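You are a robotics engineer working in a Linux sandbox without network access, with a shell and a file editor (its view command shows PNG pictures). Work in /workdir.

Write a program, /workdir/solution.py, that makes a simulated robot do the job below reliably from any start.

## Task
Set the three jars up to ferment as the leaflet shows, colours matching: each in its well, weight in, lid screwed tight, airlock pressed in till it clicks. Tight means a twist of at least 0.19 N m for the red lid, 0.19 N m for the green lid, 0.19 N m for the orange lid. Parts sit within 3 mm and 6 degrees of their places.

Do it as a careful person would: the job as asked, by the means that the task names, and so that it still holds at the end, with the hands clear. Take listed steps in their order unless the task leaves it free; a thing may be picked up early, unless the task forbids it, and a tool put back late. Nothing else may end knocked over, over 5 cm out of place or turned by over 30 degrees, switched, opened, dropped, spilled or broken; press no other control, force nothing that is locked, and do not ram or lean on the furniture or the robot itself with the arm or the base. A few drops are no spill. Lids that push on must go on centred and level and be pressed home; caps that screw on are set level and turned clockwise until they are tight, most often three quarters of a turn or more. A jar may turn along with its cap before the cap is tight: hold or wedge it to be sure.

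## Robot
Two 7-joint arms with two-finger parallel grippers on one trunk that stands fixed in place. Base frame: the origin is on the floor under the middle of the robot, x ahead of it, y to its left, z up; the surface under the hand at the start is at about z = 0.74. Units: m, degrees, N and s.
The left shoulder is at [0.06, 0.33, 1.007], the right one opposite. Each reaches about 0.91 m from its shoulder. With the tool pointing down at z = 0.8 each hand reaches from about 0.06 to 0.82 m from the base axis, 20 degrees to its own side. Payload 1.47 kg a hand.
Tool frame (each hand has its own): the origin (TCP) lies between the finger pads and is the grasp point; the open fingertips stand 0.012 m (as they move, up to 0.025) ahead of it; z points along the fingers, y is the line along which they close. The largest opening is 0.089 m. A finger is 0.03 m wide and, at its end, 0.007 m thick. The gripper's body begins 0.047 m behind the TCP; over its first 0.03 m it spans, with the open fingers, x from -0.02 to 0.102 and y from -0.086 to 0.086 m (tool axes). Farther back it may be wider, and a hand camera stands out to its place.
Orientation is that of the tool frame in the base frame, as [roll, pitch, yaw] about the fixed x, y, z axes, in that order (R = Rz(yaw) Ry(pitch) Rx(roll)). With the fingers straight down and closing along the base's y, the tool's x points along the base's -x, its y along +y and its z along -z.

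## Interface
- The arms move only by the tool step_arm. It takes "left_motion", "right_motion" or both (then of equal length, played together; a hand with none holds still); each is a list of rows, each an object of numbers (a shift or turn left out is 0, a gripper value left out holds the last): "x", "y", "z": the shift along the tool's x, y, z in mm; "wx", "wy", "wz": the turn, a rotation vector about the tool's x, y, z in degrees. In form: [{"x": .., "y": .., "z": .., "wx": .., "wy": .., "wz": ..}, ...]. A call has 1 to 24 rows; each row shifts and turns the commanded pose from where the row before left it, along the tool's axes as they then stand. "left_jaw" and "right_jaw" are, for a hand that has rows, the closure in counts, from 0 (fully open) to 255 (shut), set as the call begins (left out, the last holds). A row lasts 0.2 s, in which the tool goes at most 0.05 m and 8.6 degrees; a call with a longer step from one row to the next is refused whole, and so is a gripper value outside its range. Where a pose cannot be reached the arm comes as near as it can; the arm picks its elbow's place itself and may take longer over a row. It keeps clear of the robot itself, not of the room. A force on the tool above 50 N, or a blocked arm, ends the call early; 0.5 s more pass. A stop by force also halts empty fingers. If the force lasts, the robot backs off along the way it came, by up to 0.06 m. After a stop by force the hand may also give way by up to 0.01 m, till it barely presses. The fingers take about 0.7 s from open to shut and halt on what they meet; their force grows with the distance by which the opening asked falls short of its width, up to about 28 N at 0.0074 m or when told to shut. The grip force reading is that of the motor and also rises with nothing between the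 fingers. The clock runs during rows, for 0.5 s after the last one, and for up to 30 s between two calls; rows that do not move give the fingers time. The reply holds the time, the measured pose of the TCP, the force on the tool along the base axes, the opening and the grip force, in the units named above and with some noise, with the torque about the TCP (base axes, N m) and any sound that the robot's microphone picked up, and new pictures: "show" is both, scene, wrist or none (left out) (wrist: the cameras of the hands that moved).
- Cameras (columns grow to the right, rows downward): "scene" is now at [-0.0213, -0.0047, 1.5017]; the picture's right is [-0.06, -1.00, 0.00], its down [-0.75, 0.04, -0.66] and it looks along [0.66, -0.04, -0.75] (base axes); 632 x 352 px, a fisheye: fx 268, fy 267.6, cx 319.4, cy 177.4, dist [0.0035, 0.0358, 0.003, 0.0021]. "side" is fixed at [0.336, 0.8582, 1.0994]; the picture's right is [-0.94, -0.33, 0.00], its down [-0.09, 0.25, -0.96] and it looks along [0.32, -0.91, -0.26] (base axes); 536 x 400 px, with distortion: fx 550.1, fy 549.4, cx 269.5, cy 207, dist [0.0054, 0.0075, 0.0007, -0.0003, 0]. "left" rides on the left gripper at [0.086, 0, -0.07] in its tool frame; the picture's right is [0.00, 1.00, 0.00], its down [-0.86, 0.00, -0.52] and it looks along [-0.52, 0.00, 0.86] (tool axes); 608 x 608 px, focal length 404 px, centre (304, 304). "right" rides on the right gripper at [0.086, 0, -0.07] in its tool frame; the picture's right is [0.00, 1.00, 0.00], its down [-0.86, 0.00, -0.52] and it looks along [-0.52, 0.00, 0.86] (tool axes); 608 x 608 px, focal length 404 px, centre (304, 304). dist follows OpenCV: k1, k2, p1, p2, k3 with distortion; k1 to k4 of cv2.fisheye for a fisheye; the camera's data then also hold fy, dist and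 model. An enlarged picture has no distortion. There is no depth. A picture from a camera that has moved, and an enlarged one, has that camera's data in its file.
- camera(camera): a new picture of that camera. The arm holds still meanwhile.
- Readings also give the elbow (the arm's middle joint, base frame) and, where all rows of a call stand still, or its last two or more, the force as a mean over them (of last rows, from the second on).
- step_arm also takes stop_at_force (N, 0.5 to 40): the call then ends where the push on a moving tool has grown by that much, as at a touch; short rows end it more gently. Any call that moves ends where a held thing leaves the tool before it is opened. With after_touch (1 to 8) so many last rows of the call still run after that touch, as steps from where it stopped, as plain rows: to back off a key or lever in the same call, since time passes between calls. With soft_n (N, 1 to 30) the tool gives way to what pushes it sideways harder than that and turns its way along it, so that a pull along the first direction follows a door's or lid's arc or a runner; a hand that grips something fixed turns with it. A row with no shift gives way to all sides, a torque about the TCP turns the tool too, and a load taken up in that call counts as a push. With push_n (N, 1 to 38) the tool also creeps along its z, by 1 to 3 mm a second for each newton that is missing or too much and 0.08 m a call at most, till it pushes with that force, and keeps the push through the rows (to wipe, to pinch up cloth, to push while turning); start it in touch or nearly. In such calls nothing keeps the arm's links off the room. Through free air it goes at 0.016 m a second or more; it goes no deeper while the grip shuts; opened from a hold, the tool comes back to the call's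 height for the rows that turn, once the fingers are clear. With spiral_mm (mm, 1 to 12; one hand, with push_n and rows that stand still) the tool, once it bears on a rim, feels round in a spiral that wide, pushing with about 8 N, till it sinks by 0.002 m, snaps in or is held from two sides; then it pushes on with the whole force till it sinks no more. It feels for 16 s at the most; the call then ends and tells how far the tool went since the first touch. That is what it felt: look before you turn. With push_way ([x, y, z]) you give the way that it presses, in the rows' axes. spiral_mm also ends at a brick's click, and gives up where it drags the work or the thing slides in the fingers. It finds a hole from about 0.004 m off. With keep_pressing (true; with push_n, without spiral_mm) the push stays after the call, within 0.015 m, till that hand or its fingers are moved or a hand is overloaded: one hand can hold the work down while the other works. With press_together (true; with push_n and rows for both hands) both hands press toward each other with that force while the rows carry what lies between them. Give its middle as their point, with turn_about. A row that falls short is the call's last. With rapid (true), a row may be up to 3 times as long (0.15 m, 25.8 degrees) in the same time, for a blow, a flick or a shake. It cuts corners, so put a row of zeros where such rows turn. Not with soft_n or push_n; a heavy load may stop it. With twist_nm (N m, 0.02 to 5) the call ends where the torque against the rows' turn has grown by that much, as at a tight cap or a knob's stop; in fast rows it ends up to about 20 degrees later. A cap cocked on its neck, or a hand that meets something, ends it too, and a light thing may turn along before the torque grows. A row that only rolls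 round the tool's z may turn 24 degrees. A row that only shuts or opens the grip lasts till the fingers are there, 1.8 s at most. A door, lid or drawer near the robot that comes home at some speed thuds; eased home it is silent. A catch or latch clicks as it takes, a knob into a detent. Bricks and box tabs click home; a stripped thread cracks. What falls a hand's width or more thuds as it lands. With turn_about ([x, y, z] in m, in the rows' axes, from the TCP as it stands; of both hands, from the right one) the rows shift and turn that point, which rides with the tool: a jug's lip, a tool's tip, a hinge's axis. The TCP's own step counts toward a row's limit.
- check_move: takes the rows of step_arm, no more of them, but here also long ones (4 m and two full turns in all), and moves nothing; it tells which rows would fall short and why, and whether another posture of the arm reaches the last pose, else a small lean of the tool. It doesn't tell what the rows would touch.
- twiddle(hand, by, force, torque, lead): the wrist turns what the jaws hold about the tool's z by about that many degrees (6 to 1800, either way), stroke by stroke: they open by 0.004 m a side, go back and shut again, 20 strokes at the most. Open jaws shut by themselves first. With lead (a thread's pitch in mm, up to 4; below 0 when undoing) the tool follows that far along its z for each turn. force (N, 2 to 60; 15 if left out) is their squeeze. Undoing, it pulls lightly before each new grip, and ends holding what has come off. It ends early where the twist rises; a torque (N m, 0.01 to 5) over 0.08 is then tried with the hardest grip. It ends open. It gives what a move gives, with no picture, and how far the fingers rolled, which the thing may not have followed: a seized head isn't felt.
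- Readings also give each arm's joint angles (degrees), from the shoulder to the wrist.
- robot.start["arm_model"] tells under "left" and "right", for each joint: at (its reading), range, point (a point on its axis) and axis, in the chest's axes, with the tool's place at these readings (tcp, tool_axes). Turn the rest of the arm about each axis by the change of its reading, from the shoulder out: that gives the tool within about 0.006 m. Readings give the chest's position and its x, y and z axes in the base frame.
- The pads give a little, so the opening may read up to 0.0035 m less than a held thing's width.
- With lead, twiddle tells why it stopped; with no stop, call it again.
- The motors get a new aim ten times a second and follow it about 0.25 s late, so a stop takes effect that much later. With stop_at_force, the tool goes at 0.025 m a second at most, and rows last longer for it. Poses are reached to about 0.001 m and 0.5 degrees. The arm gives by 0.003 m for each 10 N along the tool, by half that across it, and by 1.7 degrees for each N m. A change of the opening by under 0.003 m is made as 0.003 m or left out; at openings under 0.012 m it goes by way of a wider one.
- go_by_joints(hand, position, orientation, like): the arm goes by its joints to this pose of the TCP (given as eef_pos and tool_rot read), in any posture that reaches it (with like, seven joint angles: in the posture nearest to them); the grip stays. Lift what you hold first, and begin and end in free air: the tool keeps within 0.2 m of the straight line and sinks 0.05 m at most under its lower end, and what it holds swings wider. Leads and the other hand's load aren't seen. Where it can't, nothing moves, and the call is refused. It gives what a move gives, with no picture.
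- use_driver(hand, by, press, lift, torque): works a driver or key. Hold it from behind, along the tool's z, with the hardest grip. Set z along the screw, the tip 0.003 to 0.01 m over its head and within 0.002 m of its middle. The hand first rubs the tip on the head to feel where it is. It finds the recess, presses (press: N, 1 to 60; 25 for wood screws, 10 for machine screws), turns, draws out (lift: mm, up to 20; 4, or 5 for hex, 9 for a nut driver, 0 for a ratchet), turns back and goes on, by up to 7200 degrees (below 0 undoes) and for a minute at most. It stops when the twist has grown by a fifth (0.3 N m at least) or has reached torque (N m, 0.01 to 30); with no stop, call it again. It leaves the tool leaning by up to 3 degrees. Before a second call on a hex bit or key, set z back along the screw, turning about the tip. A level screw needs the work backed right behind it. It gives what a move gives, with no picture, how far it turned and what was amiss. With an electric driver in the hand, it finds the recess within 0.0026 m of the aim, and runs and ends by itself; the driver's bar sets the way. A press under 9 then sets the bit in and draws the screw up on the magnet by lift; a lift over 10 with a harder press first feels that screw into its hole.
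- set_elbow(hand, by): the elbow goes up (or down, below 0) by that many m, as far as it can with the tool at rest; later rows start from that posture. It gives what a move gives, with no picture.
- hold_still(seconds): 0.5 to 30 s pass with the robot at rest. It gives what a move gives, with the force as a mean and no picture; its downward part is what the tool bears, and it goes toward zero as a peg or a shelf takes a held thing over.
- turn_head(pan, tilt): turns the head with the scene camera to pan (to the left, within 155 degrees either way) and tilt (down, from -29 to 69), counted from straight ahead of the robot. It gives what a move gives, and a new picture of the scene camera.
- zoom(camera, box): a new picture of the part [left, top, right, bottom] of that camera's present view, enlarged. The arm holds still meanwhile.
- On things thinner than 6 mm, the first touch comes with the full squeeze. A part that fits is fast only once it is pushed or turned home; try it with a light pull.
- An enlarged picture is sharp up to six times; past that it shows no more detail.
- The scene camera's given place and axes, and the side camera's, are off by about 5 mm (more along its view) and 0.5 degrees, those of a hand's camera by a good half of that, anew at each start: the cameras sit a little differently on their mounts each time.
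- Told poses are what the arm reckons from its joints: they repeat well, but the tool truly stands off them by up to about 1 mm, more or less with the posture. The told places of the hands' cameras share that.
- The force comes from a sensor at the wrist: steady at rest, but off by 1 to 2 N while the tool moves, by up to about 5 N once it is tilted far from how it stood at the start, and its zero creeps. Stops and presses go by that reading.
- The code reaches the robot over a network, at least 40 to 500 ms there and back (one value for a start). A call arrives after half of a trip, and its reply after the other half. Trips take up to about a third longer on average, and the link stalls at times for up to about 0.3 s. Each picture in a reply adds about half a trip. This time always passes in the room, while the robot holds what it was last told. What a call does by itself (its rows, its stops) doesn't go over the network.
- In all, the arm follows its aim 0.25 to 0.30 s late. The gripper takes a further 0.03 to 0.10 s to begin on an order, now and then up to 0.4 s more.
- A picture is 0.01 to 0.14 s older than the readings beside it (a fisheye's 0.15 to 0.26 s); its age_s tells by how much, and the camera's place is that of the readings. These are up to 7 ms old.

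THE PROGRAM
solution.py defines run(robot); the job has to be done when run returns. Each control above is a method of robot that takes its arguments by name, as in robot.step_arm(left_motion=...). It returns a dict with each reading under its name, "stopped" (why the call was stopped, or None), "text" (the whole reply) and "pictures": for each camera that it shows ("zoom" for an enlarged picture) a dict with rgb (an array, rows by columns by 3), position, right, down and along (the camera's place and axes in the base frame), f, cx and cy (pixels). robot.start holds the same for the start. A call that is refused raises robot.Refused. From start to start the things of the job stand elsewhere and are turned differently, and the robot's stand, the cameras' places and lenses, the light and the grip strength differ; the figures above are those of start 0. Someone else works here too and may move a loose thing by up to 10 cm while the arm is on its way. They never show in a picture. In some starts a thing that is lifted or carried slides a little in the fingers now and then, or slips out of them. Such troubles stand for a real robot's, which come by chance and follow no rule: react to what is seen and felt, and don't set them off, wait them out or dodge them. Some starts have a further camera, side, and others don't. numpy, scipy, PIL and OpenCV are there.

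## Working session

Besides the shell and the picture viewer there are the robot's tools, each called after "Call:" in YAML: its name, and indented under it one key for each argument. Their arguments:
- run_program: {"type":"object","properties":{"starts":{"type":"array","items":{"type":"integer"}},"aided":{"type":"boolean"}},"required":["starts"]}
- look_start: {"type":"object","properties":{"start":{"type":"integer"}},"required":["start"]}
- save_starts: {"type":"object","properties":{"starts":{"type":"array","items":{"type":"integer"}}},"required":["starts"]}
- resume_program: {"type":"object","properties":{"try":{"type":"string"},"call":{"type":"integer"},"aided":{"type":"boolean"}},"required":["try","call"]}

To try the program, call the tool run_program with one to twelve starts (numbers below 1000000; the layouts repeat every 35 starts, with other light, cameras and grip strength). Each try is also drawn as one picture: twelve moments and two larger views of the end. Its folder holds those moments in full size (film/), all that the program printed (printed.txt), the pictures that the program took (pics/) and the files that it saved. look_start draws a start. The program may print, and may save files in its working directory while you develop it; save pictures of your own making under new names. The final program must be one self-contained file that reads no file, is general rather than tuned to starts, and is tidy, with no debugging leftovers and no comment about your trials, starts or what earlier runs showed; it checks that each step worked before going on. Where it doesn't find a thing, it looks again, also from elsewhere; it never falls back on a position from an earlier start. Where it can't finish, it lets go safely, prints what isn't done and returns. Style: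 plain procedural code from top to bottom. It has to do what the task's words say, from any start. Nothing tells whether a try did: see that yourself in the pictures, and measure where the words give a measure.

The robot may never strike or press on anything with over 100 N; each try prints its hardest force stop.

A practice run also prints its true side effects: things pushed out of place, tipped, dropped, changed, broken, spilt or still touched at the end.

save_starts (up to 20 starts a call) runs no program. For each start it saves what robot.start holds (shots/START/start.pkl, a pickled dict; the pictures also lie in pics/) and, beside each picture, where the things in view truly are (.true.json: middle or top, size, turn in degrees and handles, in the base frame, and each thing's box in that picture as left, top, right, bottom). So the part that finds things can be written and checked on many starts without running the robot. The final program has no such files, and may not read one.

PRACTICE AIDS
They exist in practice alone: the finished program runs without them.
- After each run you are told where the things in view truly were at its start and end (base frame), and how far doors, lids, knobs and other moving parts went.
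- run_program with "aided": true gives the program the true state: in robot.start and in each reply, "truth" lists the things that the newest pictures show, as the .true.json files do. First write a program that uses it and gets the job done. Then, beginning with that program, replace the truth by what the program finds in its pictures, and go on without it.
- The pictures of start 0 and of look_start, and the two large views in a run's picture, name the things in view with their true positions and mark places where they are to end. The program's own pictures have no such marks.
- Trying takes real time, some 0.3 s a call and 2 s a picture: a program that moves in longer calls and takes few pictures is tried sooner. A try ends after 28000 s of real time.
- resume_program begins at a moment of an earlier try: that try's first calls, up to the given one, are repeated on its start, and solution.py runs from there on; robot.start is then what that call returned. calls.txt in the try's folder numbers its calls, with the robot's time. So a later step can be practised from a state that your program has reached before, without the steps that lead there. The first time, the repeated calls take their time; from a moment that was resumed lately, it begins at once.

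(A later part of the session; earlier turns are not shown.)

```bash
cd /workdir/dev; cat p1_motion.py p2_vision.py
```

```text
"""Sets three jars up to ferment: jars into their wells, then weights, lids and airlocks."""
import itertools
import math

import cv2
import numpy as np
from scipy.optimize import least_squares
from scipy.spatial.transform import Rotation

COLOURS = ("red", "green", "orange")
UP = np.array([0.0, 0.0, 1.0])

# The robot. A hand's attitude is its heading (where its camera side points) and its lean from
# straight down toward that heading, so the fingers always close along a level line.
SIDE = {"left": 1.0, "right": -1.0}
SHOULDER = {"left": np.array([0.06, 0.33, 1.007]), "right": np.array([0.06, -0.33, 1.007])}
OTHER = {"left": "right", "right": "left"}
TCP, CAMERA = np.zeros(3), np.array([0.086, 0.0, -0.07])
FULL_GAP = 0.089
# The least distance from the wrist to the shoulder at which the arm still moves freely.
FOLDED = 0.185
# How far the aim of a pushing hand is shifted along x, y and z for each N that is amiss.
GIVE = np.array([0.0003, 0.0003, 0.0005])

# Heights above the table and sizes of the parts, in m.
TABLE = 0.74
BOARD_TOP, WELL_FLOOR, WELL_PITCH = 0.028, 0.008, 0.105
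JAR_HEIGHT, JAR_RADIUS, VEG_TOP = 0.108, 0.0315, 0.070
WEIGHT_HEIGHT, KNOB_WIDTH = 0.022, 0.014
LID_SKIRT, LID_HEIGHT, LID_RADIUS = 0.016, 0.020, 0.030
AIRLOCK_HEIGHT, AIRLOCK_FOOT = 0.083, 0.012
RIM = TABLE + WELL_FLOOR + JAR_HEIGHT

state = {}


class Trouble(Exception):
    """A step did not go as it should."""


def at(point, z):
    return np.array([point[0], point[1], z], float)


def apart(a, b):
    return math.hypot(a[0] - b[0], a[1] - b[1])


def way(degrees):
    return np.array([math.cos(math.radians(degrees)), math.sin(math.radians(degrees)), 0.0])


def wrap(degrees):
    return (degrees + 180.0) % 360.0 - 180.0


# ---------------------------------------------------------------------------------------- moving

def call(name, **given):
    try:
        reply = getattr(state["robot"], name)(**given)
    except state["robot"].Refused as refusal:
        raise Trouble(f"{name} was refused: {refusal}")
    if "left_eef_pos" in reply:
        state["reading"] = reply
    state["clicks"] += any(sound in reply["text"].partition("heard:")[2] for sound in ("snap", "click"))
    return reply


def reading(hand, name):
    return np.array(state["reading"][f"{hand}_{name}"], float)


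def measured(hand):
    return reading(hand, "eef_pos"), Rotation.from_euler("xyz", reading(hand, "tool_rot"), degrees=True).as_matrix()


def load(hand, point=TCP):
    """The force on the tool, and as a fourth value the twist about the upright line through a point of it."""
    force = reading(hand, "contact_force")
    torque = reading(hand, "wrist_torque") - np.cross(measured(hand)[1] @ point, force)
    return np.append(force, torque[2])


def attitude(heading, lean):
    return Rotation.from_euler("xyz", [180.0, -lean, heading], degrees=True).as_matrix()


def righting_lean(axis):
    """The lean at which this direction of the tool frame points up."""
    return math.degrees(math.atan2(axis[0], -axis[2]))


def bearing(hand, point):
    """The heading that points from the shoulder to the point."""
    return math.degrees(math.atan2(point[1] - SHOULDER[hand][1], point[0] - SHOULDER[hand][0]))


def stretch(hand, tcp, heading, lean):
    """How far the wrist is from the shoulder."""
    z = attitude(heading, lean)[:, 2]
    to_shoulder = SHOULDER[hand] - (tcp - 0.247 * z)
    along = to_shoulder @ z
    return math.hypot(along, np.linalg.norm(to_shoulder - along * z) - 0.076)


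def in_reach(hand, tcp, heading, lean, limit=0.630):
    return FOLDED <= stretch(hand, tcp, heading, lean) <= limit


def stretches(hand, *poses):
    """The stretches along the straight moves through these poses, each of x, y, z, heading and lean."""
    between = np.concatenate([np.linspace(first, second, 8)[1:] for first, second in zip(poses, poses[1:])])
    return [stretch(hand, pose[:3], pose[3], pose[4]) for pose in between]


def drawn_in(hand, tcp, heading, lean, limit):
    """The place, moved toward the shoulder as far as the arm's reach requires."""
    places = [tcp - back * way(bearing(hand, tcp)) for back in np.arange(0.0, 0.15, 0.005)]
    return next((place for place in places if stretch(hand, place, heading, lean) <= limit), tcp)


def least_lean(hand, tcp, off_heading=0.0, limit=0.630):
    for lean in range(60):
        if in_reach(hand, tcp, bearing(hand, tcp) + off_heading, lean, limit):
            return float(lean)
    raise Trouble("it is out of reach")


def fingertip(gap):
    """The middle between the fingertips in the tool frame: they advance as they close."""
    return np.array([0.0, 0.0, math.sqrt(0.055 ** 2 - (0.0355 - (FULL_GAP - gap) / 2) ** 2) - 0.030])


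def place_of(hand, point=TCP):
    """Where a point of the tool frame is commanded to be."""
    aim = state[hand]
    return aim["position"] + aim["axes"] @ point


def follow_reading(hand, share):
    """Draws the record of the commanded pose toward the measured one."""
    aim = state[hand]
    position, axes = measured(hand)
    shift = position - aim["position"]
    turn = Rotation.from_matrix(axes @ aim["axes"].T).as_rotvec()
    aim["position"] = aim["position"] + shift * (1.0 if np.linalg.norm(shift) > 0.0016 else share)
    turn = turn * (1.0 if np.linalg.norm(turn) > 0.012 else share)
    aim["axes"] = Rotation.from_rotvec(turn).as_matrix() @ aim["axes"]


def move(hand, goal, heading=None, lean=None, point=TCP, step=0.04, turn=7.0, gap=None, free=True, **options):
    """Takes a point of the tool frame straight to the goal. A free move has to arrive; any other may be stopped."""
    aim = state[hand]
    start, heading0, lean0 = place_of(hand, point), aim["heading"], aim["lean"]
    heading = heading0 if heading is None else heading
    lean = lean0 if lean is None else lean
    swing = math.hypot(heading - heading0, lean - lean0)
    length = np.linalg.norm(goal - start) + math.radians(swing) * np.linalg.norm(point)
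    count = max(1, math.ceil(length / step), math.ceil(swing / turn))
    if gap is not None:
        options[f"{hand}_jaw"] = int(round(255 * (1 - gap / FULL_GAP)))

    def pose_at(share):
        h, l = heading0 + share * (heading - heading0), lean0 + share * (lean - lean0)
        axes = attitude(h, l)
        return {"position": start + share * (goal - start) - axes @ point, "axes": axes, "heading": h, "lean": l}

    for first in range(0, count, 24):
        last, rows = min(first + 24, count), []
        for k in range(first, last):
            pose = pose_at((k + 1) / count)
            shift = aim["axes"].T @ (pose["position"] - aim["position"]) * 1000
            roll = Rotation.from_matrix(aim["axes"].T @ pose["axes"]).as_rotvec(degrees=True)
            rows.append(dict(zip(("x", "y", "z", "wx", "wy", "wz"), map(float, [*shift, *roll]))))
            aim = pose
        reply = call("step_arm", **{f"{hand}_motion": rows}, **options)
        position, axes = measured(hand)

        def miss(pose):
            off = Rotation.from_matrix(axes @ pose["axes"].T).magnitude()
            return np.linalg.norm(position - pose["position"]) + 0.1 * off

        short = miss(aim) > 0.008
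        if reply["stopped"] or (short and free):
            aim = min((pose_at(s) for s in np.linspace(first / count, last / count, 200)), key=miss)
        state[hand] = aim
        if "now the measured one" in (reply["stopped"] or ""):
            follow_reading(hand, 1.0)
        elif free:
            follow_reading(hand, 0.2)
        if "left the tool" in (reply["stopped"] or ""):
            raise Trouble("it slipped out of the fingers")
        if free and (reply["stopped"] or short):
            raise Trouble(f"the {hand} arm did not get through: {reply['stopped'] or 'out of reach'}")
        if reply["stopped"]:
            break
    return reply


def lower(hand, z, point, force, step=0.005, **options):
    """Lowers a point of the tool to a height, or until it meets something; gives the height reached."""
    move(hand, at(place_of(hand, point), z), point=point, step=step, free=False, stop_at_force=force, **options)
    return place_of(hand, point)[2]


def press(hand, zero, most, depth):
    """Presses down in small steps, giving way sideways, till it clicks, bears with so many N or has gone so deep."""
    clicks, floor, force = state["clicks"], place_of(hand)[2] - depth, load(hand) - zero
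    while state["clicks"] == clicks and force[2] < most and place_of(hand)[2] > floor:
        move(hand, place_of(hand) + at(GIVE * force[:3], -0.002), step=0.0015, free=False)
        force = load(hand) - zero
    move(hand, measured(hand)[0], step=0.004, free=False)


def lift(hand, z, point=TCP, step=0.03, **options):
    return move(hand, at(place_of(hand, point), z), point=point, step=step, **options)


def set_gap(hand, gap, **options):
    """Sets the fingers and gives the opening that they reach."""
    jaw = {f"{hand}_motion": [{"z": 0.0}] * 3, f"{hand}_jaw": int(round(255 * (1 - gap / FULL_GAP)))}
    call("step_arm", **jaw, **options)
    return float(reading(hand, "finger_gap"))


def swing_to(hand, position, heading, lean):
    """Goes by the joints into the plain elbow-up posture."""
    like = [-SIDE[hand] * bearing(hand, position), 0.0, 0.0, 110.0, 0.0, 70.0, 0.0]
    reply = call("go_by_joints", hand=hand, position=[float(v) for v in position],
                 orientation=[180.0, -float(lean), float(heading)], like=like)
    state[hand] = {"position": np.array(position, float), "axes": attitude(heading, lean), "heading": heading, "lean": lean}
    follow_reading(hand, 0.0)
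    if reply["stopped"]:
        raise Trouble(f"the {hand} arm did not get through: {reply['stopped']}")


def travel(hand, goal, heading, lean, height, point=TCP, **options):
    """Up to a clear height, across, and down to the goal."""
    if place_of(hand, point)[2] < height - 0.003:
        lift(hand, height, point)
    move(hand, at(goal, max(height, goal[2])), heading, lean, point, **options)
    if goal[2] < height - 0.003:
        move(hand, goal, point=point)


# ---------------------------------------------------------------------------------------- seeing

# A thing is a dict of kind, colour, foot and axis. Its shape is a list of convex turned parts:
# (radius, height above the foot) pairs, and the look of that part, with {} for the thing's colour.
RING = [(0.0429, 0.0)], "{}"
BAND = [(0.032, 0.074), (0.032, 0.081)], "{} jar"
GLASS = [(0.0309, 0.005), (0.0309, 0.087), (0.0266, 0.108)], "grey"
DISC = [(0.0194, 0.0), (0.02055, 0.0012), (0.02055, 0.0088), (0.0194, 0.010)], "glass"
SKIRT = [(0.03025, 0.0), (0.03025, 0.0158)], "{}"
GROMMET = [(0.0104, 0.016), (0.0104, 0.020)], "dark"
CAP = [(0.0165, 0.075), (0.0165, 0.081), (0.0145, 0.083)], "{}"
SHAPE = {
    "well": [RING, ([(0.036, 0.0002)], None)],
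    "jar": [([(0.026, 0.004), (0.026, 0.068)], "{} jar"), BAND],
    "mouth": [GLASS, ([(0.024, 0.070)], None)],
    "weight": [DISC, ([(0.007, 0.010), (0.007, 0.022)], "glass")],
    "lid": [SKIRT, GROMMET],
    "airlock": [CAP, ([(0.014, 0.038), (0.014, 0.075)], "white"), ([(0.008, 0.016), (0.008, 0.038)], "white"),
                ([(0.0045, 0.0), (0.0045, 0.016)], "white")],
}
EDGES = {"well": [RING], "jar": [BAND], "mouth": [GLASS], "weight": [DISC], "lid": [SKIRT, GROMMET], "airlock": [CAP]}
OUTLINE_POINTS = 90
# The tilts at which a thing comes to rest, each with the height of its foot above the table.
RESTS = {
    "well": [(0, BOARD_TOP)],
    "jar": [(0, 0.0), (90, JAR_RADIUS), (36, 0.023)],
    "weight": [(0, 0.0), (90, 0.021), (139, 0.021), (180, 0.022)],
    "lid": [(0, 0.0), (90, LID_RADIUS), (180, 0.020)],
    "airlock": [(0, AIRLOCK_FOOT), (88, 0.014)],
}


def ramp(values, low, high):
    return np.clip((values - low) / (high - low), 0.0, 1.0)


def develop(taken, camera):
    """Adds to a picture how much each pixel has of each look, judged against the colour of the table."""
    picture = {key: np.array(taken[key], float) for key in ("position", "right", "down", "along", "f", "cx", "cy")}
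    smooth = cv2.GaussianBlur(taken["rgb"].astype(np.float32), (0, 0), 0.8)
    if camera not in state["table"]:
        lit = smooth[smooth[..., 1] > 0.6 * np.median(smooth[..., 1])]
        blue = np.log((lit[:, 2] + 6) / (lit[:, 0] + 6))
        state["table"][camera] = np.median(lit[abs(blue - np.percentile(blue, 80)) < 0.12], 0)
    r, g, b = np.moveaxis(np.log((smooth + 6) / (state["table"][camera] + 6)), -1, 0)
    light, warm, yellow = g, r - g, g - b
    # Where the red channel is overexposed it is taken to be as strong as the rest of the hue suggests.
    warm = warm + np.maximum(0.85 * yellow - warm, 0) * ramp(smooth[..., 0], 245, 252)
    picture["hue"] = smooth / state["table"][camera] @ np.array([[0, 1, 0], [0.3, -1, 1], [0, 0, -1]], np.float32)
    wood = ramp(abs(warm - 0.48), 0.11, 0.07) * ramp(yellow, 0.33, 0.42)
    picture["shows"] = {
        "red": ramp(warm - yellow, 0.35, 0.75),
        "green": ramp(yellow - 1.5 * warm, 0.4, 0.8),
        "orange": ramp(np.minimum(warm, yellow + 0.05), 0.53, 0.66),
        "red jar": ramp(warm - yellow, 0.03, 0.18) * ramp(yellow - 0.15 * warm, 0.19, 0.12),
        "green jar": ramp(yellow, 0.17, 0.25) * ramp(yellow - warm, 0.02, 0.1) * ramp(warm, 0.37, 0.27),
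        "orange jar": ramp(warm - 0.5 * yellow, 0.16, 0.3) * ramp(yellow - 0.15 * warm, 0.09, 0.16) * (1 - wood),
        "glass": ramp(yellow - warm, 0.04, 0.10) * ramp(yellow + np.maximum(warm, 0), 0.36, 0.27) * ramp(light, -0.65, -0.4),
        "grey": ramp(light, -0.1, -0.35) * ramp(warm, 0.5, 0.35) * ramp(yellow, 0.45, 0.3),
        "white": ramp(light, 0.0, 0.2) * ramp(warm, 0.03, 0.08) * ramp(warm + yellow, 0.75, 0.55),
        "dark": ramp(np.maximum(r, g), -0.15, -0.6),
    }
    return picture


def remounted(picture, mount):
    """The picture with its camera shifted and turned, in the camera's own axes."""
    axes = np.stack([picture["right"], picture["down"], picture["along"]], 1)
    right, down, along = (axes @ Rotation.from_rotvec(mount[3:]).as_matrix()).T
    return dict(picture, position=picture["position"] + axes @ mount[:3], right=right, down=down, along=along)


def project(picture, points):
    ray = points - picture["position"]
    flat = np.stack([ray @ picture["right"], ray @ picture["down"]], -1) / np.maximum(ray @ picture["along"], 0.02)[..., None]
    return flat * picture["f"] + [picture["cx"], picture["cy"]]


def in_view(picture, pixels, margin):
    return ((pixels > margin) & (pixels < np.array(picture["hue"].shape[1::-1]) - margin)).all(-1)


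def sample(image, pixels):
    return cv2.remap(image, (pixels - 0.5).astype(np.float32), None, cv2.INTER_LINEAR)


def across(axis):
    """Two unit vectors square to the axis and to each other."""
    first = np.cross(axis, [0.6, 0.8, 0.01] if abs(axis[2]) > 0.5 else UP)
    first /= np.linalg.norm(first)
    return np.array([first, np.cross(axis, first)])


def surface(thing, profile, count=72):
    angles = np.arange(count) * 2 * np.pi / count
    outward = np.stack([np.cos(angles), np.sin(angles)], 1) @ across(thing["axis"])
    return np.concatenate([thing["foot"] + height * thing["axis"] + radius * outward for radius, height in profile])


def middle(thing):
    """The middle of a thing's main part."""
    return thing["foot"] + thing["axis"] * np.mean([height for _, height in SHAPE[thing["kind"]][0][0]])


def upright(thing):
    return thing["axis"][2] > math.cos(math.radians(5))


def rings(thing):
    """The thing's outer shape as (radius, height) pairs."""
    if thing["kind"] == "jar":
        return [(JAR_RADIUS, 0.0), (JAR_RADIUS, 0.044), (JAR_RADIUS, 0.087), (0.027, JAR_HEIGHT)]
    return [ring for profile, _ in SHAPE[thing["kind"]] for ring in profile]


def hull(thing):
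    return surface(thing, rings(thing), 16)


def likeness(picture, thing, shifts):
    """How well the picture shows the thing, from 0 to 1, at each of these shifts of its place."""
    centre = project(picture, middle(thing))
    spots = project(picture, middle(thing) + shifts)
    if not in_view(picture, spots, -40).any():
        return np.zeros(len(shifts))
    pieces = []
    for part in SHAPE[thing["kind"]]:
        points, look = surface(thing, part[0], 24), part[1] and part[1].format(thing["colour"])
        staves = [points[[k, (k + 1) % 24, 24 + k, 24 + (k + 1) % 24]] for k in range(24)] if part is BAND else [points]
        pieces += [(points.mean(0) @ (picture["position"] - middle(thing)), project(picture, stave) - centre, look) for stave in staves]
    looks = list(dict.fromkeys([None] + [look for _, _, look in pieces]))
    size = max(np.abs(corners).max() for _, corners, _ in pieces)
    scale = min(1.0, 40 / size)
    border = int(size * scale / 6) + 2
    half = int(size * scale) + border + 1
    drawing = np.zeros((2 * half + 1, 2 * half + 1), np.uint8)
    for _, corners, look in sorted(pieces, key=lambda piece: piece[0]):
        cv2.fillConvexPoly(drawing, cv2.convexHull(np.round((corners * scale + half) * 16).astype(np.int32)), looks.index(look), shift=4)
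    spots = np.clip(spots, -200, 850) * scale
    corner = spots.min(0) - half - 1
    window = np.array([[scale, 0, scale / 2 - corner[0]], [0, scale, scale / 2 - corner[1]]])
    extent = tuple(int(v) for v in spots.max(0) - corner + half + 3)
    answers = []
    for number, look in enumerate(looks):
        inside = (drawing == number).astype(np.float32)
        if look and inside.sum() > 0.04 * np.count_nonzero(drawing):
            around = cv2.dilate(inside, cv2.getStructuringElement(cv2.MORPH_ELLIPSE, (2 * border + 1,) * 2)) - inside
            seen = cv2.warpAffine(picture["shows"][look], window, extent)
            answers.append(cv2.matchTemplate(seen, inside / inside.sum() - around / around.sum(), cv2.TM_CCORR))
    return sample(np.mean(answers[:1] + answers, 0), (spots - corner - half + 0.5)[:, None])[:, 0]


def grid(half, step, axes=np.eye(3)[:2]):
    line = np.arange(-round(half / step), round(half / step) + 1) * step
    return np.stack(np.meshgrid(*[line] * len(axes)), -1).reshape(-1, len(axes)) @ axes


def search(pictures, poses, shifts):
    """The pose, with one of the shifts, that the pictures show best. It comes with its score."""
    best = None
    for pose in poses:
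        scores = np.mean([likeness(picture, pose, shifts) for picture in pictures], 0) * (1.0 if upright(pose) else 0.85)
        if best is None or scores.max() > best["score"]:
            best = dict(pose, foot=pose["foot"] + shifts[scores.argmax()], score=float(scores.max()))
    return best


def posed(thing, place, axis):
    """The thing with the middle of its main part at this place."""
    thing = dict(thing, axis=axis)
    return dict(thing, foot=thing["foot"] + place - middle(thing))


def seen_at(picture, pixel, z):
    """The point at this height that a pixel shows."""
    ray = picture["along"] + (pixel - [picture["cx"], picture["cy"]]) / picture["f"] @ [picture["right"], picture["down"]]
    return picture["position"] + ray * (z - picture["position"][2]) / ray[2]


def resting_poses(thing, picture, pixel, rests, floor=TABLE, step=20):
    """The thing in each of these rests and in every direction, at this spot of the picture."""
    poses = []
    for tilt, height in rests:
        for heading in range(0, 360, step) if tilt % 180 else [0]:
            axis = UP * math.cos(math.radians(tilt)) + way(heading) * math.sin(math.radians(tilt))
            z = middle(dict(thing, foot=UP * (floor + height), axis=axis))[2]
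            poses.append(posed(thing, seen_at(picture, pixel, z), axis))
    return poses


def on_table(point):
    return 0.27 < point[0] < 1.02 and abs(point[1]) < 0.66


def pixels_per_metre(picture):
    return picture["f"] / (picture["position"][2] - TABLE)


def papers(picture):
    """The outlines of the large white patches."""
    outlines = cv2.findContours((picture["shows"]["white"] > 0.5).astype(np.uint8), cv2.RETR_EXTERNAL, cv2.CHAIN_APPROX_NONE)[0]
    return [outline for outline in outlines if cv2.contourArea(outline) > (0.07 * pixels_per_metre(picture)) ** 2]


def covered(picture, outlines, margin):
    """A mask of the outlines' hulls, widened by so many m on the table."""
    mask = np.zeros(picture["hue"].shape[:2], np.float32)
    for outline in outlines:
        corners = cv2.convexHull(outline.astype(np.int32))
        cv2.fillConvexPoly(mask, corners, 1.0)
        cv2.polylines(mask, [corners], True, 1.0, 1 + int(2 * margin * pixels_per_metre(picture)))
    return mask


def sightings(picture, thing, others):
    """The places where the picture shows something like the thing, other than known things and the leaflet's drawings."""
    known = covered(picture, [project(picture, hull(other)) for other in others], 0.0)
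    paper = covered(picture, papers(picture), 0.006)
    reach, found = int(0.02 * pixels_per_metre(picture)), []
    crowd = cv2.GaussianBlur(picture["shows"][SHAPE[thing["kind"]][0][1].format(thing["colour"])] * (1 - known), (0, 0), reach / 2)
    peaks = (crowd > 0.06) & (crowd >= cv2.dilate(crowd, np.ones((2 * reach + 1,) * 2, np.uint8)))
    for pixel, rest in itertools.product(cv2.connectedComponentsWithStats(peaks.astype(np.uint8))[3][1:], RESTS[thing["kind"]]):
        poses = resting_poses(thing, picture, pixel, [rest])
        if not on_table(middle(poses[0])):
            continue
        pose = search([picture], poses, grid(0.048 if thing["kind"] == "well" else 0.03, 0.002))
        if pose["score"] > 0.25:
            pose = search([picture], resting_poses(thing, picture, project(picture, middle(pose)), [rest]), grid(0.012, 0.001))
            spots = project(picture, np.array([[middle(pose), at(pose["foot"], TABLE + 0.01)]]))
            if pose["score"] > 0.35 and sample(known, spots)[0, 0] + sample(paper, spots)[0, 1] < 0.5:
                found.append(pose)
    return found


def find_edges(picture, thing, part, reach):
    """Pairs points of a part's outline with the edges that lie within so many pixels across it."""
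    points = surface(thing, part[0])
    corners = cv2.convexHull(project(picture, points).astype(np.float32), returnPoints=False)[:, 0]
    loop = points[np.append(corners, corners[0])]
    run = np.append(0, np.cumsum(np.linalg.norm(np.diff(project(picture, loop), axis=0), axis=1)))
    points = np.stack([np.interp(np.arange(OUTLINE_POINTS) * run[-1] / OUTLINE_POINTS, run, column) for column in loop.T], 1)
    pixels = project(picture, points)
    normals = (np.roll(pixels, -1, 0) - np.roll(pixels, 1, 0)) @ [[0, -1], [1, 0]]
    normals /= np.linalg.norm(normals, axis=1, keepdims=True)
    steps = np.arange(-reach - 3, reach + 3.1, 0.5)
    lines = pixels[:, None] + steps[:, None] * normals[:, None]
    hues, own = sample(picture["hue"], lines), sample(picture["shows"][part[1].format(thing["colour"])], lines)
    change = np.linalg.norm(hues[:, 7:-3] - hues[:, 3:-7], axis=2)
    ends = own[:, :-10] - own[:, 10:]
    rows = np.arange(OUTLINE_POINTS)
    best = 1 + (change * (0.1 + np.maximum(ends, 0)))[:, 1:-1].argmax(1)
    for _ in range(2):
        best = np.clip(best + np.argmax([change[rows, best + k] for k in (-1, 0, 1)], 0) - 1, 1, change.shape[1] - 2)
    before, peak, after = (change[rows, best + k] for k in (-1, 0, 1))
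    fine = 0.5 * (before - after) / np.minimum(before + after - 2 * peak, -1e-6)
    edges = pixels + (steps[best + 5] + 0.5 * np.clip(fine, -1, 1))[:, None] * normals
    clear = in_view(picture, pixels, reach + 4) & (peak > 0.025) & (peak >= np.maximum(before, after)) & (ends[rows, best] > 0.15)
    return points[clear], normals[clear], edges[clear]


def fit(pictures, thing, turns=(), reaches=(10, 5, 2)):
    """Shifts and turns the thing till its outline lies on the pictures' edges. Support is the share of it that does."""
    turns = 30 * np.reshape(turns, (-1, 3))
    for reach in reaches:
        pairs = [(picture, *find_edges(picture, thing, part, reach)) for picture in pictures for part in EDGES[thing["kind"]]]
        if sum(len(points) for _, points, _, _ in pairs) < 12:
            return dict(thing, support=0.0)
        centre = middle(thing)

        def misses(change):
            return np.concatenate([
                ((project(picture, points + change[:3] + np.cross(change[3:] @ turns, points - centre)) - edges) * normals).sum(1)
                for picture, points, normals, edges in pairs])

        solved = least_squares(misses, np.zeros(3 + len(turns)), loss="cauchy", f_scale=reach / 6, x_scale=0.001)
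        thing = posed(thing, centre + solved.x[:3], Rotation.from_rotvec(solved.x[3:] @ turns).apply(thing["axis"]))
    return dict(thing, support=np.count_nonzero(abs(solved.fun) < 0.8) / OUTLINE_POINTS / len(pairs))


def refind(picture, thing, spread):
    """The thing as the picture shows it, within so many m of where it is thought to be."""
    pose = search([picture], [thing], grid(spread, 0.001))
    return max((fit([picture], pose, (), reaches) for reaches in ((10, 5, 2), (4, 2))), key=lambda fitted: fitted["support"])


def levelled(picture, thing, z):
    """The thing moved along the line of sight till its foot is at this height."""
    place = seen_at(picture, project(picture, middle(thing)), middle(thing)[2] + z - thing["foot"][2])
    return posed(thing, place, thing["axis"])


def afloat(thing):
    """How far the thing's lowest point is from a surface that could bear it."""
    floors = np.array([0.0, BOARD_TOP, {"jar": WELL_FLOOR, "airlock": AIRLOCK_FOOT}.get(thing["kind"], 0.0)])
    return np.abs(hull(thing)[:, 2].min() - TABLE - floors).min()


def study(pictures, thing):
    """Works out from two views how a thing lies that is not plainly upright."""
    pixel, found = project(pictures[0], middle(thing)), []
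    for floor in (TABLE, TABLE + BOARD_TOP):
        for rest in RESTS[thing["kind"]]:
            pose = search(pictures, resting_poses(thing, pictures[0], pixel, [rest], floor, 10), grid(0.012, 0.001))
            found.append((pose["score"], pose))
            for turns, doubt in (((), 0.0), (across(pose["axis"]), 0.04)):
                fitted = search(pictures, [fit(pictures, pose, turns, (12, 8, 5, 2))], np.zeros((1, 3)))
                found.append((fitted["score"] + 0.3 * fitted["support"] - doubt - 20 * max(afloat(fitted) - 0.003, 0), fitted))
    pose = max(found, key=lambda pair: pair[0])[1]
    return levelled(pictures[0], pose, pose["foot"][2] + max(0.0, TABLE - hull(pose)[:, 2].min()))
```

```bash
cd /workdir/dev; cat p3_finding.py; cat t39.py t40.py t41.py insp_new.py off2.py; cat build.sh
```

```text
# --------------------------------------------------------------------------------------- finding

HEAD_TILES = ([145, 110, 335, 255], [305, 110, 495, 255])
# The support from which a fit is believed: of a thing that is partly hidden, and of one in plain view.
LIKELY, SURE = 0.4, 0.6


def new_thing(kind, colour):
    return {"kind": kind, "colour": colour, "foot": np.zeros(3), "axis": UP, "lost": True, "placed": False,
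            "missed": [], "tried": [], "drags": 0, "shifts": 0}


def known(but=None):
    return [thing for thing in state["things"].values() if not thing["lost"] and thing is not but]


def well_of(thing):
    return state["wells"][thing["colour"]]["foot"]


def ceiling():
    """The height at which the TCP of an empty hand passes over everything."""
    return max([state["top"]] + [hull(thing)[:, 2].max() for thing in known(state["held"])]) + 0.042


def parking(hand):
    return np.array([0.42, 0.60 * SIDE[hand], 1.0])


def fly(hand, tcp, heading, lean, **options):
    """Takes an empty hand over everything to a place, drawing it in on the way where its reach requires that."""
    aim, height = state[hand], ceiling()
    start = np.array([*aim["position"][:2], max(aim["position"][2], height), aim["heading"], aim["lean"]])
    end = np.array([*tcp[:2], max(tcp[2], height), heading, lean])
    via = (start + end) / 2
    if max(stretches(hand, start, end)) > 0.640:
        for _ in range(5):
            via[:3] -= 0.04 * way(bearing(hand, via))
            if max(stretches(hand, start, via, end)) <= 0.640:
                break
        travel(hand, via[:3], via[3], via[4], height, **options)
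    travel(hand, tcp, heading, lean, height, **options)


def awkward(hand):
    """Whether the shoulder, the elbow or the wrist has come to bend the other way, so that the arm reaches less."""
    joints = reading(hand, "joint angles")
    return abs(joints[0]) > 90 or joints[3] < 20 or abs(joints[4]) > 135 or joints[5] < -25


def within_span(hand, place, z, most):
    """The point at this height over a place, moved to where the hand can stand well from the shoulder."""
    return at(SHOULDER[hand], z) + np.clip(apart(SHOULDER[hand], place), 0.32, most) * way(bearing(hand, place))


def unlock(hand):
    """Frees an arm that is at the end of a joint: it goes into its plain posture, high over where its hand is."""
    place = within_span(hand, place_of(hand), 1.05, 0.6)
    swing_to(hand, place, bearing(hand, place), 0.0)


def park(hand):
    """Takes the hand out of the way, and the arm back into its plain posture."""
    place = parking(hand)
    if np.linalg.norm(place_of(hand) - place) > 0.02:
        try:
            fly(hand, place, bearing(hand, place), 0.0, step=0.045)
        except Trouble:
            unlock(hand)
            fly(hand, place, bearing(hand, place), 0.0, step=0.045)
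    if awkward(hand):
        swing_to(hand, place, bearing(hand, place), 0.0)


def go_over(hand, tcp, heading, lean, **options):
    """Makes this hand the working one, with the other out of the way, and takes it to a place."""
    park(OTHER[hand])
    state["hand"] = hand
    if awkward(hand):
        park(hand)
    fly(hand, tcp, heading, lean, **options)


def photograph(hand):
    return remounted(develop(call("camera", camera=hand)["pictures"][hand], hand), state["mount"][hand])


def look_at(hand, place, aside=0.0):
    """A picture of a place and of a good 0.1 m around it."""
    tcp = within_span(hand, place, ceiling(), 0.78) + aside * way(bearing(hand, place) + 90)
    go_over(hand, tcp, bearing(hand, tcp), max(15.0, least_lean(hand, tcp)), gap=FULL_GAP)
    return photograph(hand)


def overlook(hand, place):
    """A picture from straight above a place."""
    camera, heading = at(place, ceiling() + 0.088), bearing(hand, place)
    lean = max(12.0, least_lean(hand, camera - attitude(heading, 12.0) @ CAMERA))
    go_over(hand, camera - attitude(heading, lean) @ CAMERA, heading, lean)
    return photograph(hand)


def outlooks():
    """Sets of pictures that cover the table, each from other places: from the head, then from the hands."""
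    for pan in (0, 30, -30):
        for hand in SIDE:
            park(hand)
        call("turn_head", pan=pan, tilt=48)
        tiles = [develop(call("zoom", camera="scene", box=box)["pictures"]["zoom"], "scene") for box in HEAD_TILES]
        yield [dict(tile, position=tile["position"] + state["head shift"]) for tile in tiles]
    for hand in SIDE:
        yield [look_at(hand, (x, y * SIDE[hand])) for x, y in ((0.5, 0.45), (0.78, 0.45), (0.78, 0.12), (0.5, 0.12))]


def credit(pose):
    """A sighting's score, less where it was sought in vain before, and for a jar on the board, whose wood is alike."""
    misses = sum(apart(middle(pose), place) < 0.04 for place in pose["missed"])
    on_board = pose["kind"] == "jar" and any(apart(middle(pose), well["foot"]) < 0.08 for well in state["wells"].values())
    return pose["score"] * 0.6 ** misses * (0.7 if on_board else 1.0)


def notice(pictures, thing, within=math.inf, least=0.3):
    """Takes the best sighting, within so many m of where the thing was, for its pose. Tells whether there is one."""
    found = [pose for picture in pictures for pose in sightings(picture, thing, known(thing))
             if credit(pose) > least and apart(middle(pose), middle(thing)) < within]
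    if found:
        thing.update(max(found, key=credit), lost=False)
    return bool(found)


def leaflet_discs(picture):
    """Upright cylinders that hold the leaflet, which leans back from its lower edge."""
    mask = covered(picture, papers(picture), 0.0)
    edge = [seen_at(picture, np.array([column, np.flatnonzero(mask[:, column])[-1]]), TABLE)
            for column in np.flatnonzero(mask.any(0))[::20]]
    return [(max(x, 0.78) + back, y, 0.02, TABLE + 1.4 * back) for x, y, _ in edge if x > 0.7 for back in (0.025, 0.07, 0.11, 0.15)]


def survey():
    """Finds the wells, then the parts, the plainest kinds first so that they are not taken for others."""
    wells = state["wells"].values()
    for number, pictures in enumerate(outlooks()):
        if number == 0:
            state["fixtures"] = [disc for picture in pictures for disc in leaflet_discs(picture)]
        for thing in [*wells, *state["things"].values()]:
            if thing["lost"]:
                notice(pictures, thing)
        if not any(thing["lost"] for thing in [*wells, *state["things"].values()]):
            break
    if any(well["lost"] for well in wells):
        raise Trouble("the wells are nowhere to be seen")
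    weights = sorted((state["things"]["weight", colour] for colour in COLOURS), key=lambda weight: apart(weight["foot"], SHOULDER["right"]))
    for weight, colour in zip(weights, COLOURS[::-1]):
        state["things"]["weight", colour] = dict(weight, colour=colour)


def calibrate(hand):
    """Works out from several views of the wells' rings where they are and how the hand's camera sits on its mount."""
    wells = [state["wells"][colour] for colour in COLOURS]
    centre = at(wells[1]["foot"], 0.97) + [-0.075, 0.03 * SIDE[hand], 0.0]
    seen = []
    for aside, turn, lean in ((0.12, 0, 15), (0, -120, 0), (0, 0, 6), (0, 120, 0)):
        heading = bearing(hand, centre) + turn
        go_over(hand, drawn_in(hand, centre + [0.0, aside * SIDE[hand], 0.0], heading, lean, 0.625), heading, lean, turn=8.4)
        picture = photograph(hand)
        found = [refind(picture, well, 0.035) for well in wells]
        seen += [(picture, k, project(picture, ring["foot"])) for k, ring in enumerate(found) if ring["support"] > SURE]
    if len(seen) < 6:
        raise Trouble("the wells are not seen well enough")

    def centres(guess):
        return [at(guess[6:], TABLE + BOARD_TOP) + k * WELL_PITCH * way(guess[8]) for k in (-1, 0, 1)]

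    def misses(guess):
        return np.concatenate([project(remounted(picture, guess[:6]), centres(guess)[k]) - pixel for picture, k, pixel in seen])

    x, y, _ = wells[2]["foot"] - wells[0]["foot"]
    first = [0, 0, 0, 0, 0, 0, *wells[1]["foot"][:2], math.degrees(math.atan2(y, x))]
    solved = least_squares(misses, first, x_scale=[0.001] * 3 + [0.005] * 3 + [0.001, 0.001, 1], loss="soft_l1", f_scale=0.5).x
    state["mount"][hand] = solved[:6]
    shift = centres(solved)[1] - wells[1]["foot"]
    state["head shift"] = state["head shift"] + shift
    state["fixtures"] = [(x + shift[0], y + shift[1], radius, top) for x, y, radius, top in state["fixtures"]]
    for thing in known():
        thing["foot"] = thing["foot"] + shift
    for well, place in zip(wells, centres(solved)):
        well["foot"] = place


def find_stand():
    """Looks at the airlocks from above, where the leaflet is not behind them, and notes their stand among the fixtures."""
    airlocks = [thing for thing in known() if thing["kind"] == "airlock"]
    if airlocks:
        picture = look_at("right", max(airlocks, key=credit)["foot"])
        airlocks = [state["things"]["airlock", colour] for colour in COLOURS]
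        feet = [airlock["foot"] for airlock in airlocks if notice([picture], airlock, least=0.45) and upright(airlock)]
        for first, second in itertools.combinations(feet, 2):
            state["fixtures"] += [(*(first + share * (second - first))[:2], 0.034, TABLE + BOARD_TOP) for share in np.linspace(0, 1, 4)]


def keep_track(picture, but):
    """Brings the places of the other loose things in the picture up to date."""
    for thing in known(but):
        if not thing["placed"] and in_view(picture, project(picture, middle(thing)), 40):
            pose = search([picture], [thing], grid(0.02, 0.001))
            if pose["score"] > 0.45:
                thing.update(pose)
            else:
                notice([picture], thing, 0.13, 0.5)


def locate(hand, thing):
    """Looks at the thing from near by, from two more sides unless it plainly stands upright. Tells whether it is there."""
    picture, before = look_at(hand, middle(thing)), thing["axis"]
    if notice([picture], thing, 0.16):
        keep_track(picture, thing)
        pose = fit([picture], thing)
        plain = pose["support"] > (LIKELY if thing["kind"] == "jar" else SURE)
        if plain and upright(thing) and abs(pose["foot"][2] - thing["foot"][2]) < 0.008:
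            thing.update(levelled(picture, pose, thing["foot"][2]))
            return True
        pose = study([look_at(hand, middle(thing), aside) for aside in (0.05, -0.05)], thing)
        if thing["kind"] == "lid" and abs(before[2]) < 0.3 and pose["axis"] @ before < -0.7:
            # On its edge a lid looks much the same both ways round, so it is taken to face as it did.
            pose = posed(pose, middle(pose), -pose["axis"])
        if max(pose["score"], pose["support"]) > 0.35:
            thing.update(pose)
            return True
    thing["missed"].append(middle(thing))
    thing["lost"] = True
    return False


def find(thing):
    """Looks for the thing where it was last, and then all over the table."""
    if not thing["lost"] and locate(taker(thing), thing):
        return
    for pictures in outlooks():
        for _ in range(2):
            if notice(pictures, thing) and locate(taker(thing), thing):
                return
    thing["missed"] = []
    raise Trouble("it is nowhere to be seen")
# table of all inspect pictures -> insp.pkl
import glob,re,os,pickle
out=[]
for d in sorted(glob.glob('/workdir/runs/0[23]*_start*')):
    f=d+'/log.txt'; r=os.path.basename(d)
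    if not os.path.exists(d+'/pics.pkl') or not os.path.exists(f) or r[:3] not in ('021','026','027','031','034','035','037','038','039','040'): continue
    cur=None;n=None
    for l in open(f):
        if l.startswith('  PIC'): n=int(l.split()[1])
        m=re.match(r'# picked (\w+) (\w+) .* tilt (\S+) sc',l)
        if m: cur=(m[1],m[2],float(m[3])); k=0
        m=re.match(r'# inspect \[\s*(\S+)\s+(\S+)\s+(\S+)\s*\] lean (\S+) best (\S+) err \[\s*(\S+)\s+(\S+)\s+(\S+)\s*\] true tilt (\d+)',l)
        if m and cur: out.append(dict(run=r,n=n,colour=cur[0],kind=cur[1],tilt0=cur[2],k=k,v=[float(x) for x in m.groups()])); k+=1
pickle.dump(out,open('insp.pkl','wb')); print(len(out))
# candidates of the in-hand search, with truth -> cand.pkl
from off2 import *
from multiprocessing import Pool
cv2.setNumThreads(1)
H={'jar':0.108,'weight':0.022,'lid':0.020,'airlock':0.083}
exec(open('insp_new.py').read())
I=pickle.load(open('insp.pkl','rb'))
rng=np.random.default_rng(0)
I=[i for i in I if i['tilt0']<3 and i['run'] not in ('027_start53x',)]
B=[i for i in I if np.linalg.norm(i['v'][5:8])>3.5 or abs(i['v'][2]-{'jar':73,'weight':41.5,'lid':26,'airlock':71}[i['kind']])>{'jar':7}.get(i['kind'],2.5)]
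N=[I[k] for k in rng.permutation(len(I))[:int(sys.argv[1])] if I[k] not in B]
X=[dict(run='036_start158',n=n,colour='orange',kind='lid',k=1) for n in (2,6,8)]
kinds=sys.argv[2:] or list(H)
def one(i):
    P=pic(i['run'],i['n']); t=state['things'][i['kind'],i['colour']]; h=P['hand']
    e=as_held(h,t); T=tru(P,i['kind'],i['colour'],e['foot'])
    if not T: return None
    t0=time.time(); C=held_poses(P,e,measured(h)[1][:,1])
    f=lambda p:dict(err=(p['foot']+p['axis']*H[i['kind']]/2-T['centre'])*1e3,terr=math.degrees(math.acos(min(1,p['axis'][2])))-T['tilt'],score=p.get('score'),support=p.get('support'),
        shift=np.linalg.norm(middle(p)-middle(e))*1e3,side=(middle(p)-middle(e))@measured(h)[1][:,1]*1e3,turn=math.degrees(math.acos(min(1,p['axis']@e['axis']))),turns=p.get('turns'))
    return dict(i,e=f(e),C=[f(p) for p in C],t=time.time()-t0)
if __name__=='__main__':
    with Pool(2) as p: R=[r for r in p.map(one,[i for i in sorted(B+N+X,key=lambda i:i['run']) if i['kind'] in kinds],8) if r]
    pickle.dump(R,open('cand.pkl','wb')); print(len(R),np.mean([r['t'] for r in R]))
import pickle,numpy as np,sys
np.set_printoptions(precision=1,suppress=True)
R=pickle.load(open('cand.pkl','rb'))
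def fmt(c): return f"[err {c['err']} t {c['terr']:.0f} sc {c['score'] or 0:.2f} su {c['support'] or 0:.2f} sh {c['shift']:.1f} tu {c['turn']:.0f}]"
def merit(c,kind):
    slid=c['shift']>2 or c['turn']>4
    doubt=0.15 if kind=='airlock' else 0.06*(c['turn']<=4 or 1)
    return c['support']-0.04*slid-doubt*c['turns']-0.1*max(0,abs(c['side'])-2)
for kind in ('jar','weight','lid','airlock'):
    S=[r for r in R if r['kind']==kind]
    if not S: continue
    bad=0; E=[]; fp=0
    for r in S:
        b=max(r['C'],key=lambda c:merit(c,kind)); slid=np.linalg.norm(r['e']['err'])>3.5 or abs(r['e']['terr'])>5
        if merit(b,kind)<0.4: b=r['e']
        wrong=np.linalg.norm(b['err'])>3.5 or abs(b['terr'])>5; E.append([*b['err'],b['terr']])
        bad+=wrong; fp+=wrong and not slid
        if (wrong) or (slid and '-v' in sys.argv):
            o=min(r['C'],key=lambda c:np.linalg.norm(c['err'])+abs(c['terr'])/2)
            print(' ','BAD' if wrong else 'ok ',r['run'],r['n'],r['colour'],'SLID' if slid else '',fmt(b),'stay %.2f %.2f'%(r['C'][0]['score'],r['C'][0]['support']),'| closest '+fmt(o) if wrong else '')
    print(kind,len(S),'bad',bad,'false',fp,'median abs',np.median(np.abs(E),0),'95%',np.percentile(np.abs(E),95,axis=0))
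def held_poses(picture, expected, pivot):
    shifts = np.arange(-0.026, 0.0261, 0.001)[:, None] * picture["down"]
    out = [dict(fit([picture], expected, (), (8, 4, 2)),turns=0),dict(fit([picture], expected, [pivot], (8, 4, 2)),turns=1)]
    for angle in range(-36, 37, 12):
        axis = Rotation.from_rotvec(angle * pivot, degrees=True).apply(expected["axis"])
        poses = [posed(expected, middle(expected) + depth * picture["along"], axis) for depth in np.arange(-0.02, 0.0251, 0.003)]
        seed = search([picture], poses, shifts)
        out.append(dict(fit([picture], seed, [pivot], (8, 4, 2)),turns=1))
        if angle == 0: out.append(dict(fit([picture], seed, [], (8, 4, 2)),turns=0))
    return [dict(p, score=float(likeness(picture, p, np.zeros((1, 3)))[0])) for p in out]
import sys,time,collections,pickle,os,json,glob,copy; sys.path.insert(0,'/workdir/dev')
for f in ('p1_motion','p2_vision','p3_finding','p4_handling','p5_steps'): exec(open(f'/workdir/dev/{f}.py').read())
from data import sheet,JN
np.set_printoptions(precision=4,suppress=True,linewidth=200)
_C={}
def recs(run):
    if run not in _C: _C[run]={p['n']:p for p in pickle.load(open(f'/workdir/runs/{run}/pics.pkl','rb'))}
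    return _C[run]
def pic(run,n):
    p=recs(run)[n]; h=p['hand']; f=sorted(glob.glob(f'/workdir/runs/{run}/pics/*_{h}.json'),key=lambda x:int(os.path.basename(x).split('_')[0]))
    f=[x for x in f if int(os.path.basename(x).split('_')[0])>0]
    k=[m for m,q in recs(run).items() if q['hand']==h].index(n)
    t=json.load(open(f[k])); t['rgb']=cv2.imread(f[k][:-4]+'png')[...,::-1].copy()
    state.update(table={h:p['table']},things=copy.deepcopy(p['things']),wells=copy.deepcopy(p['wells']),reading=p['reading'],held=None,fixtures=[])
    P=remounted(develop(t,h),p['mount']); P['rgb']=t['rgb']; P['truth']=p['truth']; P['hand']=h
    return P
def draw(P,things,gain=1.3,parts=None):
    im=cv2.convertScaleAbs(P['rgb'],alpha=gain)
    for t in things:
        for prof,_ in parts or SHAPE[t['kind']]:
            h=cv2.convexHull(np.round((project(P,surface(t,prof))-0.5)*16).astype(np.int32)); cv2.polylines(im,[h],True,(255,255,0),1,cv2.LINE_AA,4)
    return im
def tru(P,kind,c,near=None):
    name={'jar':JN.get(c),'mouth':JN.get(c),'weight':'glass weight'}.get(kind) or f'{c} {kind}'
    L=[t for t in P['truth'] if t['name']==name]
    if near is not None: L.sort(key=lambda t:apart(t['centre'],near))
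    return L and dict(new_thing(kind,c),foot=at(L[0]['centre'],L[0]['foot_top_z'][0]),tilt=L[0]['tilt'],centre=np.array(L[0]['centre']))
def tagged(run,pat):
    import re
    out=[];n=None
    for l in open(f'/workdir/runs/{run}/log.txt'):
        if l.startswith('  PIC'): n=int(l.split()[1])
        elif re.search(pat,l): out.append(n)
    return out
#!/bin/bash
cd /workdir/dev
cat p1_motion.py p2_vision.py p3_finding.py p4_handling.py p5_steps.py > final.py
if [ "$1" = final ]; then cp final.py ../solution.py; else cat final.py logger.py tail.py $@ > ../solution.py; fi
python3 -m py_compile ../solution.py && wc -l ../solution.py
```

```bash
cd /workdir/dev; sed -i "s#runs/0\[23\]\*_start\*#runs/0[234]*_start*#; s/'039','040')/'039','040','041')/" t39.py; python3 t39.py; grep -n "PIC 52[0-9]\|PIC 53[0-9]" -A3 /workdir/runs/041_start183/log.txt | cut -c1-220 | head -60; (time python3 t40.py 3000 airlock) 2>&1 | tail -5; python3 t41.py -v | cut -c1-260
```

```text
1846
669:  PIC 520 right
670-521 951.0 r 0.7075 -0.3329 0.8746 | 179.9 -20.0 0.1 F 0.1 -0.7 0.0 T 0.1 0.01 0.04 g 0.0548 q 0 27 -1 103 1 29 -1
671-522 953.7 r 0.7074 -0.3328 0.8247 | 179.9 -19.9 0.1 F 0.3 -0.8 -0.1 T 0.1 0.04 0.03 g 0.0548 q 0 32 0 104 1 23 -1
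672-523 955.4 r 0.7073 -0.3328 0.8248 | 179.9 -19.9 0.1 F 0.2 -0.7 -0.1 T 0.12 0.01 0.03 g 0.0319 q 0 32 0 104 1 23 -1
--
675:  PIC 525 right
676-# inspect [-74.9   0.   13.1] lean 77.9 best 0.77 err [-30.6  -0.9  14.9] true tilt 1 z 0.79
677-526 961.6 r 0.7686 -0.2272 0.8284 | 179.8 -20.1 15.4 F 0.1 -0.6 -0.3 T 0.08 0.0 0.04 g 0.0319 q 4 44 4 83 0 32 -7
678-527 963.1 r 0.768 -0.2271 0.9161 | 179.8 -20.1 15.4 F 0.0 -0.9 -0.2 T 0.12 0.01 0.03 g 0.0319 q 4 37 4 79 0 43 -7
--
680:  PIC 529 right
681-# inspect [-74.9   0.   13.1] lean 77.9 best 0.57 err [-29.6  -9.2  15.8] true tilt 1 z 0.843
682-530 968.3 r 0.7067 -0.1505 0.955 | -178.8 -77.8 14.7 F 0.1 -0.8 -0.6 T 0.04 -0.06 0.12 g 0.0319 q 18 34 -3 122 -1 -55 2
683-531 971.0 r 0.7073 -0.1502 0.9261 | -179.4 -78.1 14.8 F -0.1 -0.7 -0.5 T 0.02 -0.05 0.1 g 0.0319 q 18 39 -3 120 0 -58 2
307 0.43206641495421966

real	1m13.450s
user	2m21.542s
sys	0m1.911s
  BAD 021_start39 532 orange  [err [-1.7 -1.9 -4.2] t -1 sc 0.36 su 0.47 sh 2.6 tu 0] stay 0.36 0.47 | closest [err [-1.7 -1.8 -4.1] t -1 sc 0.35 su 0.43 sh 2.5 tu 0]
  ok  027_start77 482 green SLID [err [-0.7 -0.9 -0.5] t 0 sc 0.61 su 0.67 sh 5.2 tu 0] stay 0.61 0.67 
  BAD 041_start176 449 red  [err [-1.3  3.5  0.5] t -1 sc 0.62 su 0.66 sh 1.8 tu 0] stay 0.62 0.66 | closest [err [-1.3  3.5  0.5] t -1 sc 0.62 su 0.66 sh 1.8 tu 0]
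  BAD 041_start176 504 green  [err [1.6 3.7 0.8] t -1 sc 0.63 su 0.69 sh 1.8 tu 0] stay 0.63 0.68 | closest [err [0.3 4.1 0.2] t 1 sc 0.63 su 0.61 sh 1.7 tu 2]
  ok  041_start179 519 orange SLID [err [-0.1 -0.8  0.6] t 0 sc 0.51 su 0.56 sh 4.7 tu 0] stay 0.53 0.39 
  BAD 041_start183 525 orange  [err [-30.5  -0.9  14.9] t 57 sc 0.62 su 0.78 sh 3.0 tu 58] stay 0.66 0.52 | closest [err [ 0.3 -1.   0.4] t -1 sc 0.66 su 0.50 sh 1.0 tu 0]
  BAD 041_start183 529 orange SLID [err [-29.6  -8.6  15.8] t 57 sc 0.49 su 0.51 sh 0.7 tu 0] stay 0.49 0.51 | closest [err [-15.6  -5.6  29.5] t 40 sc 0.75 su 0.38 sh 23.2 tu 16]
airlock 307 bad 5 false 4 median abs [0.6 0.7 0.4 0.7] 95% [1.5 2.  1.2 1. ]
```

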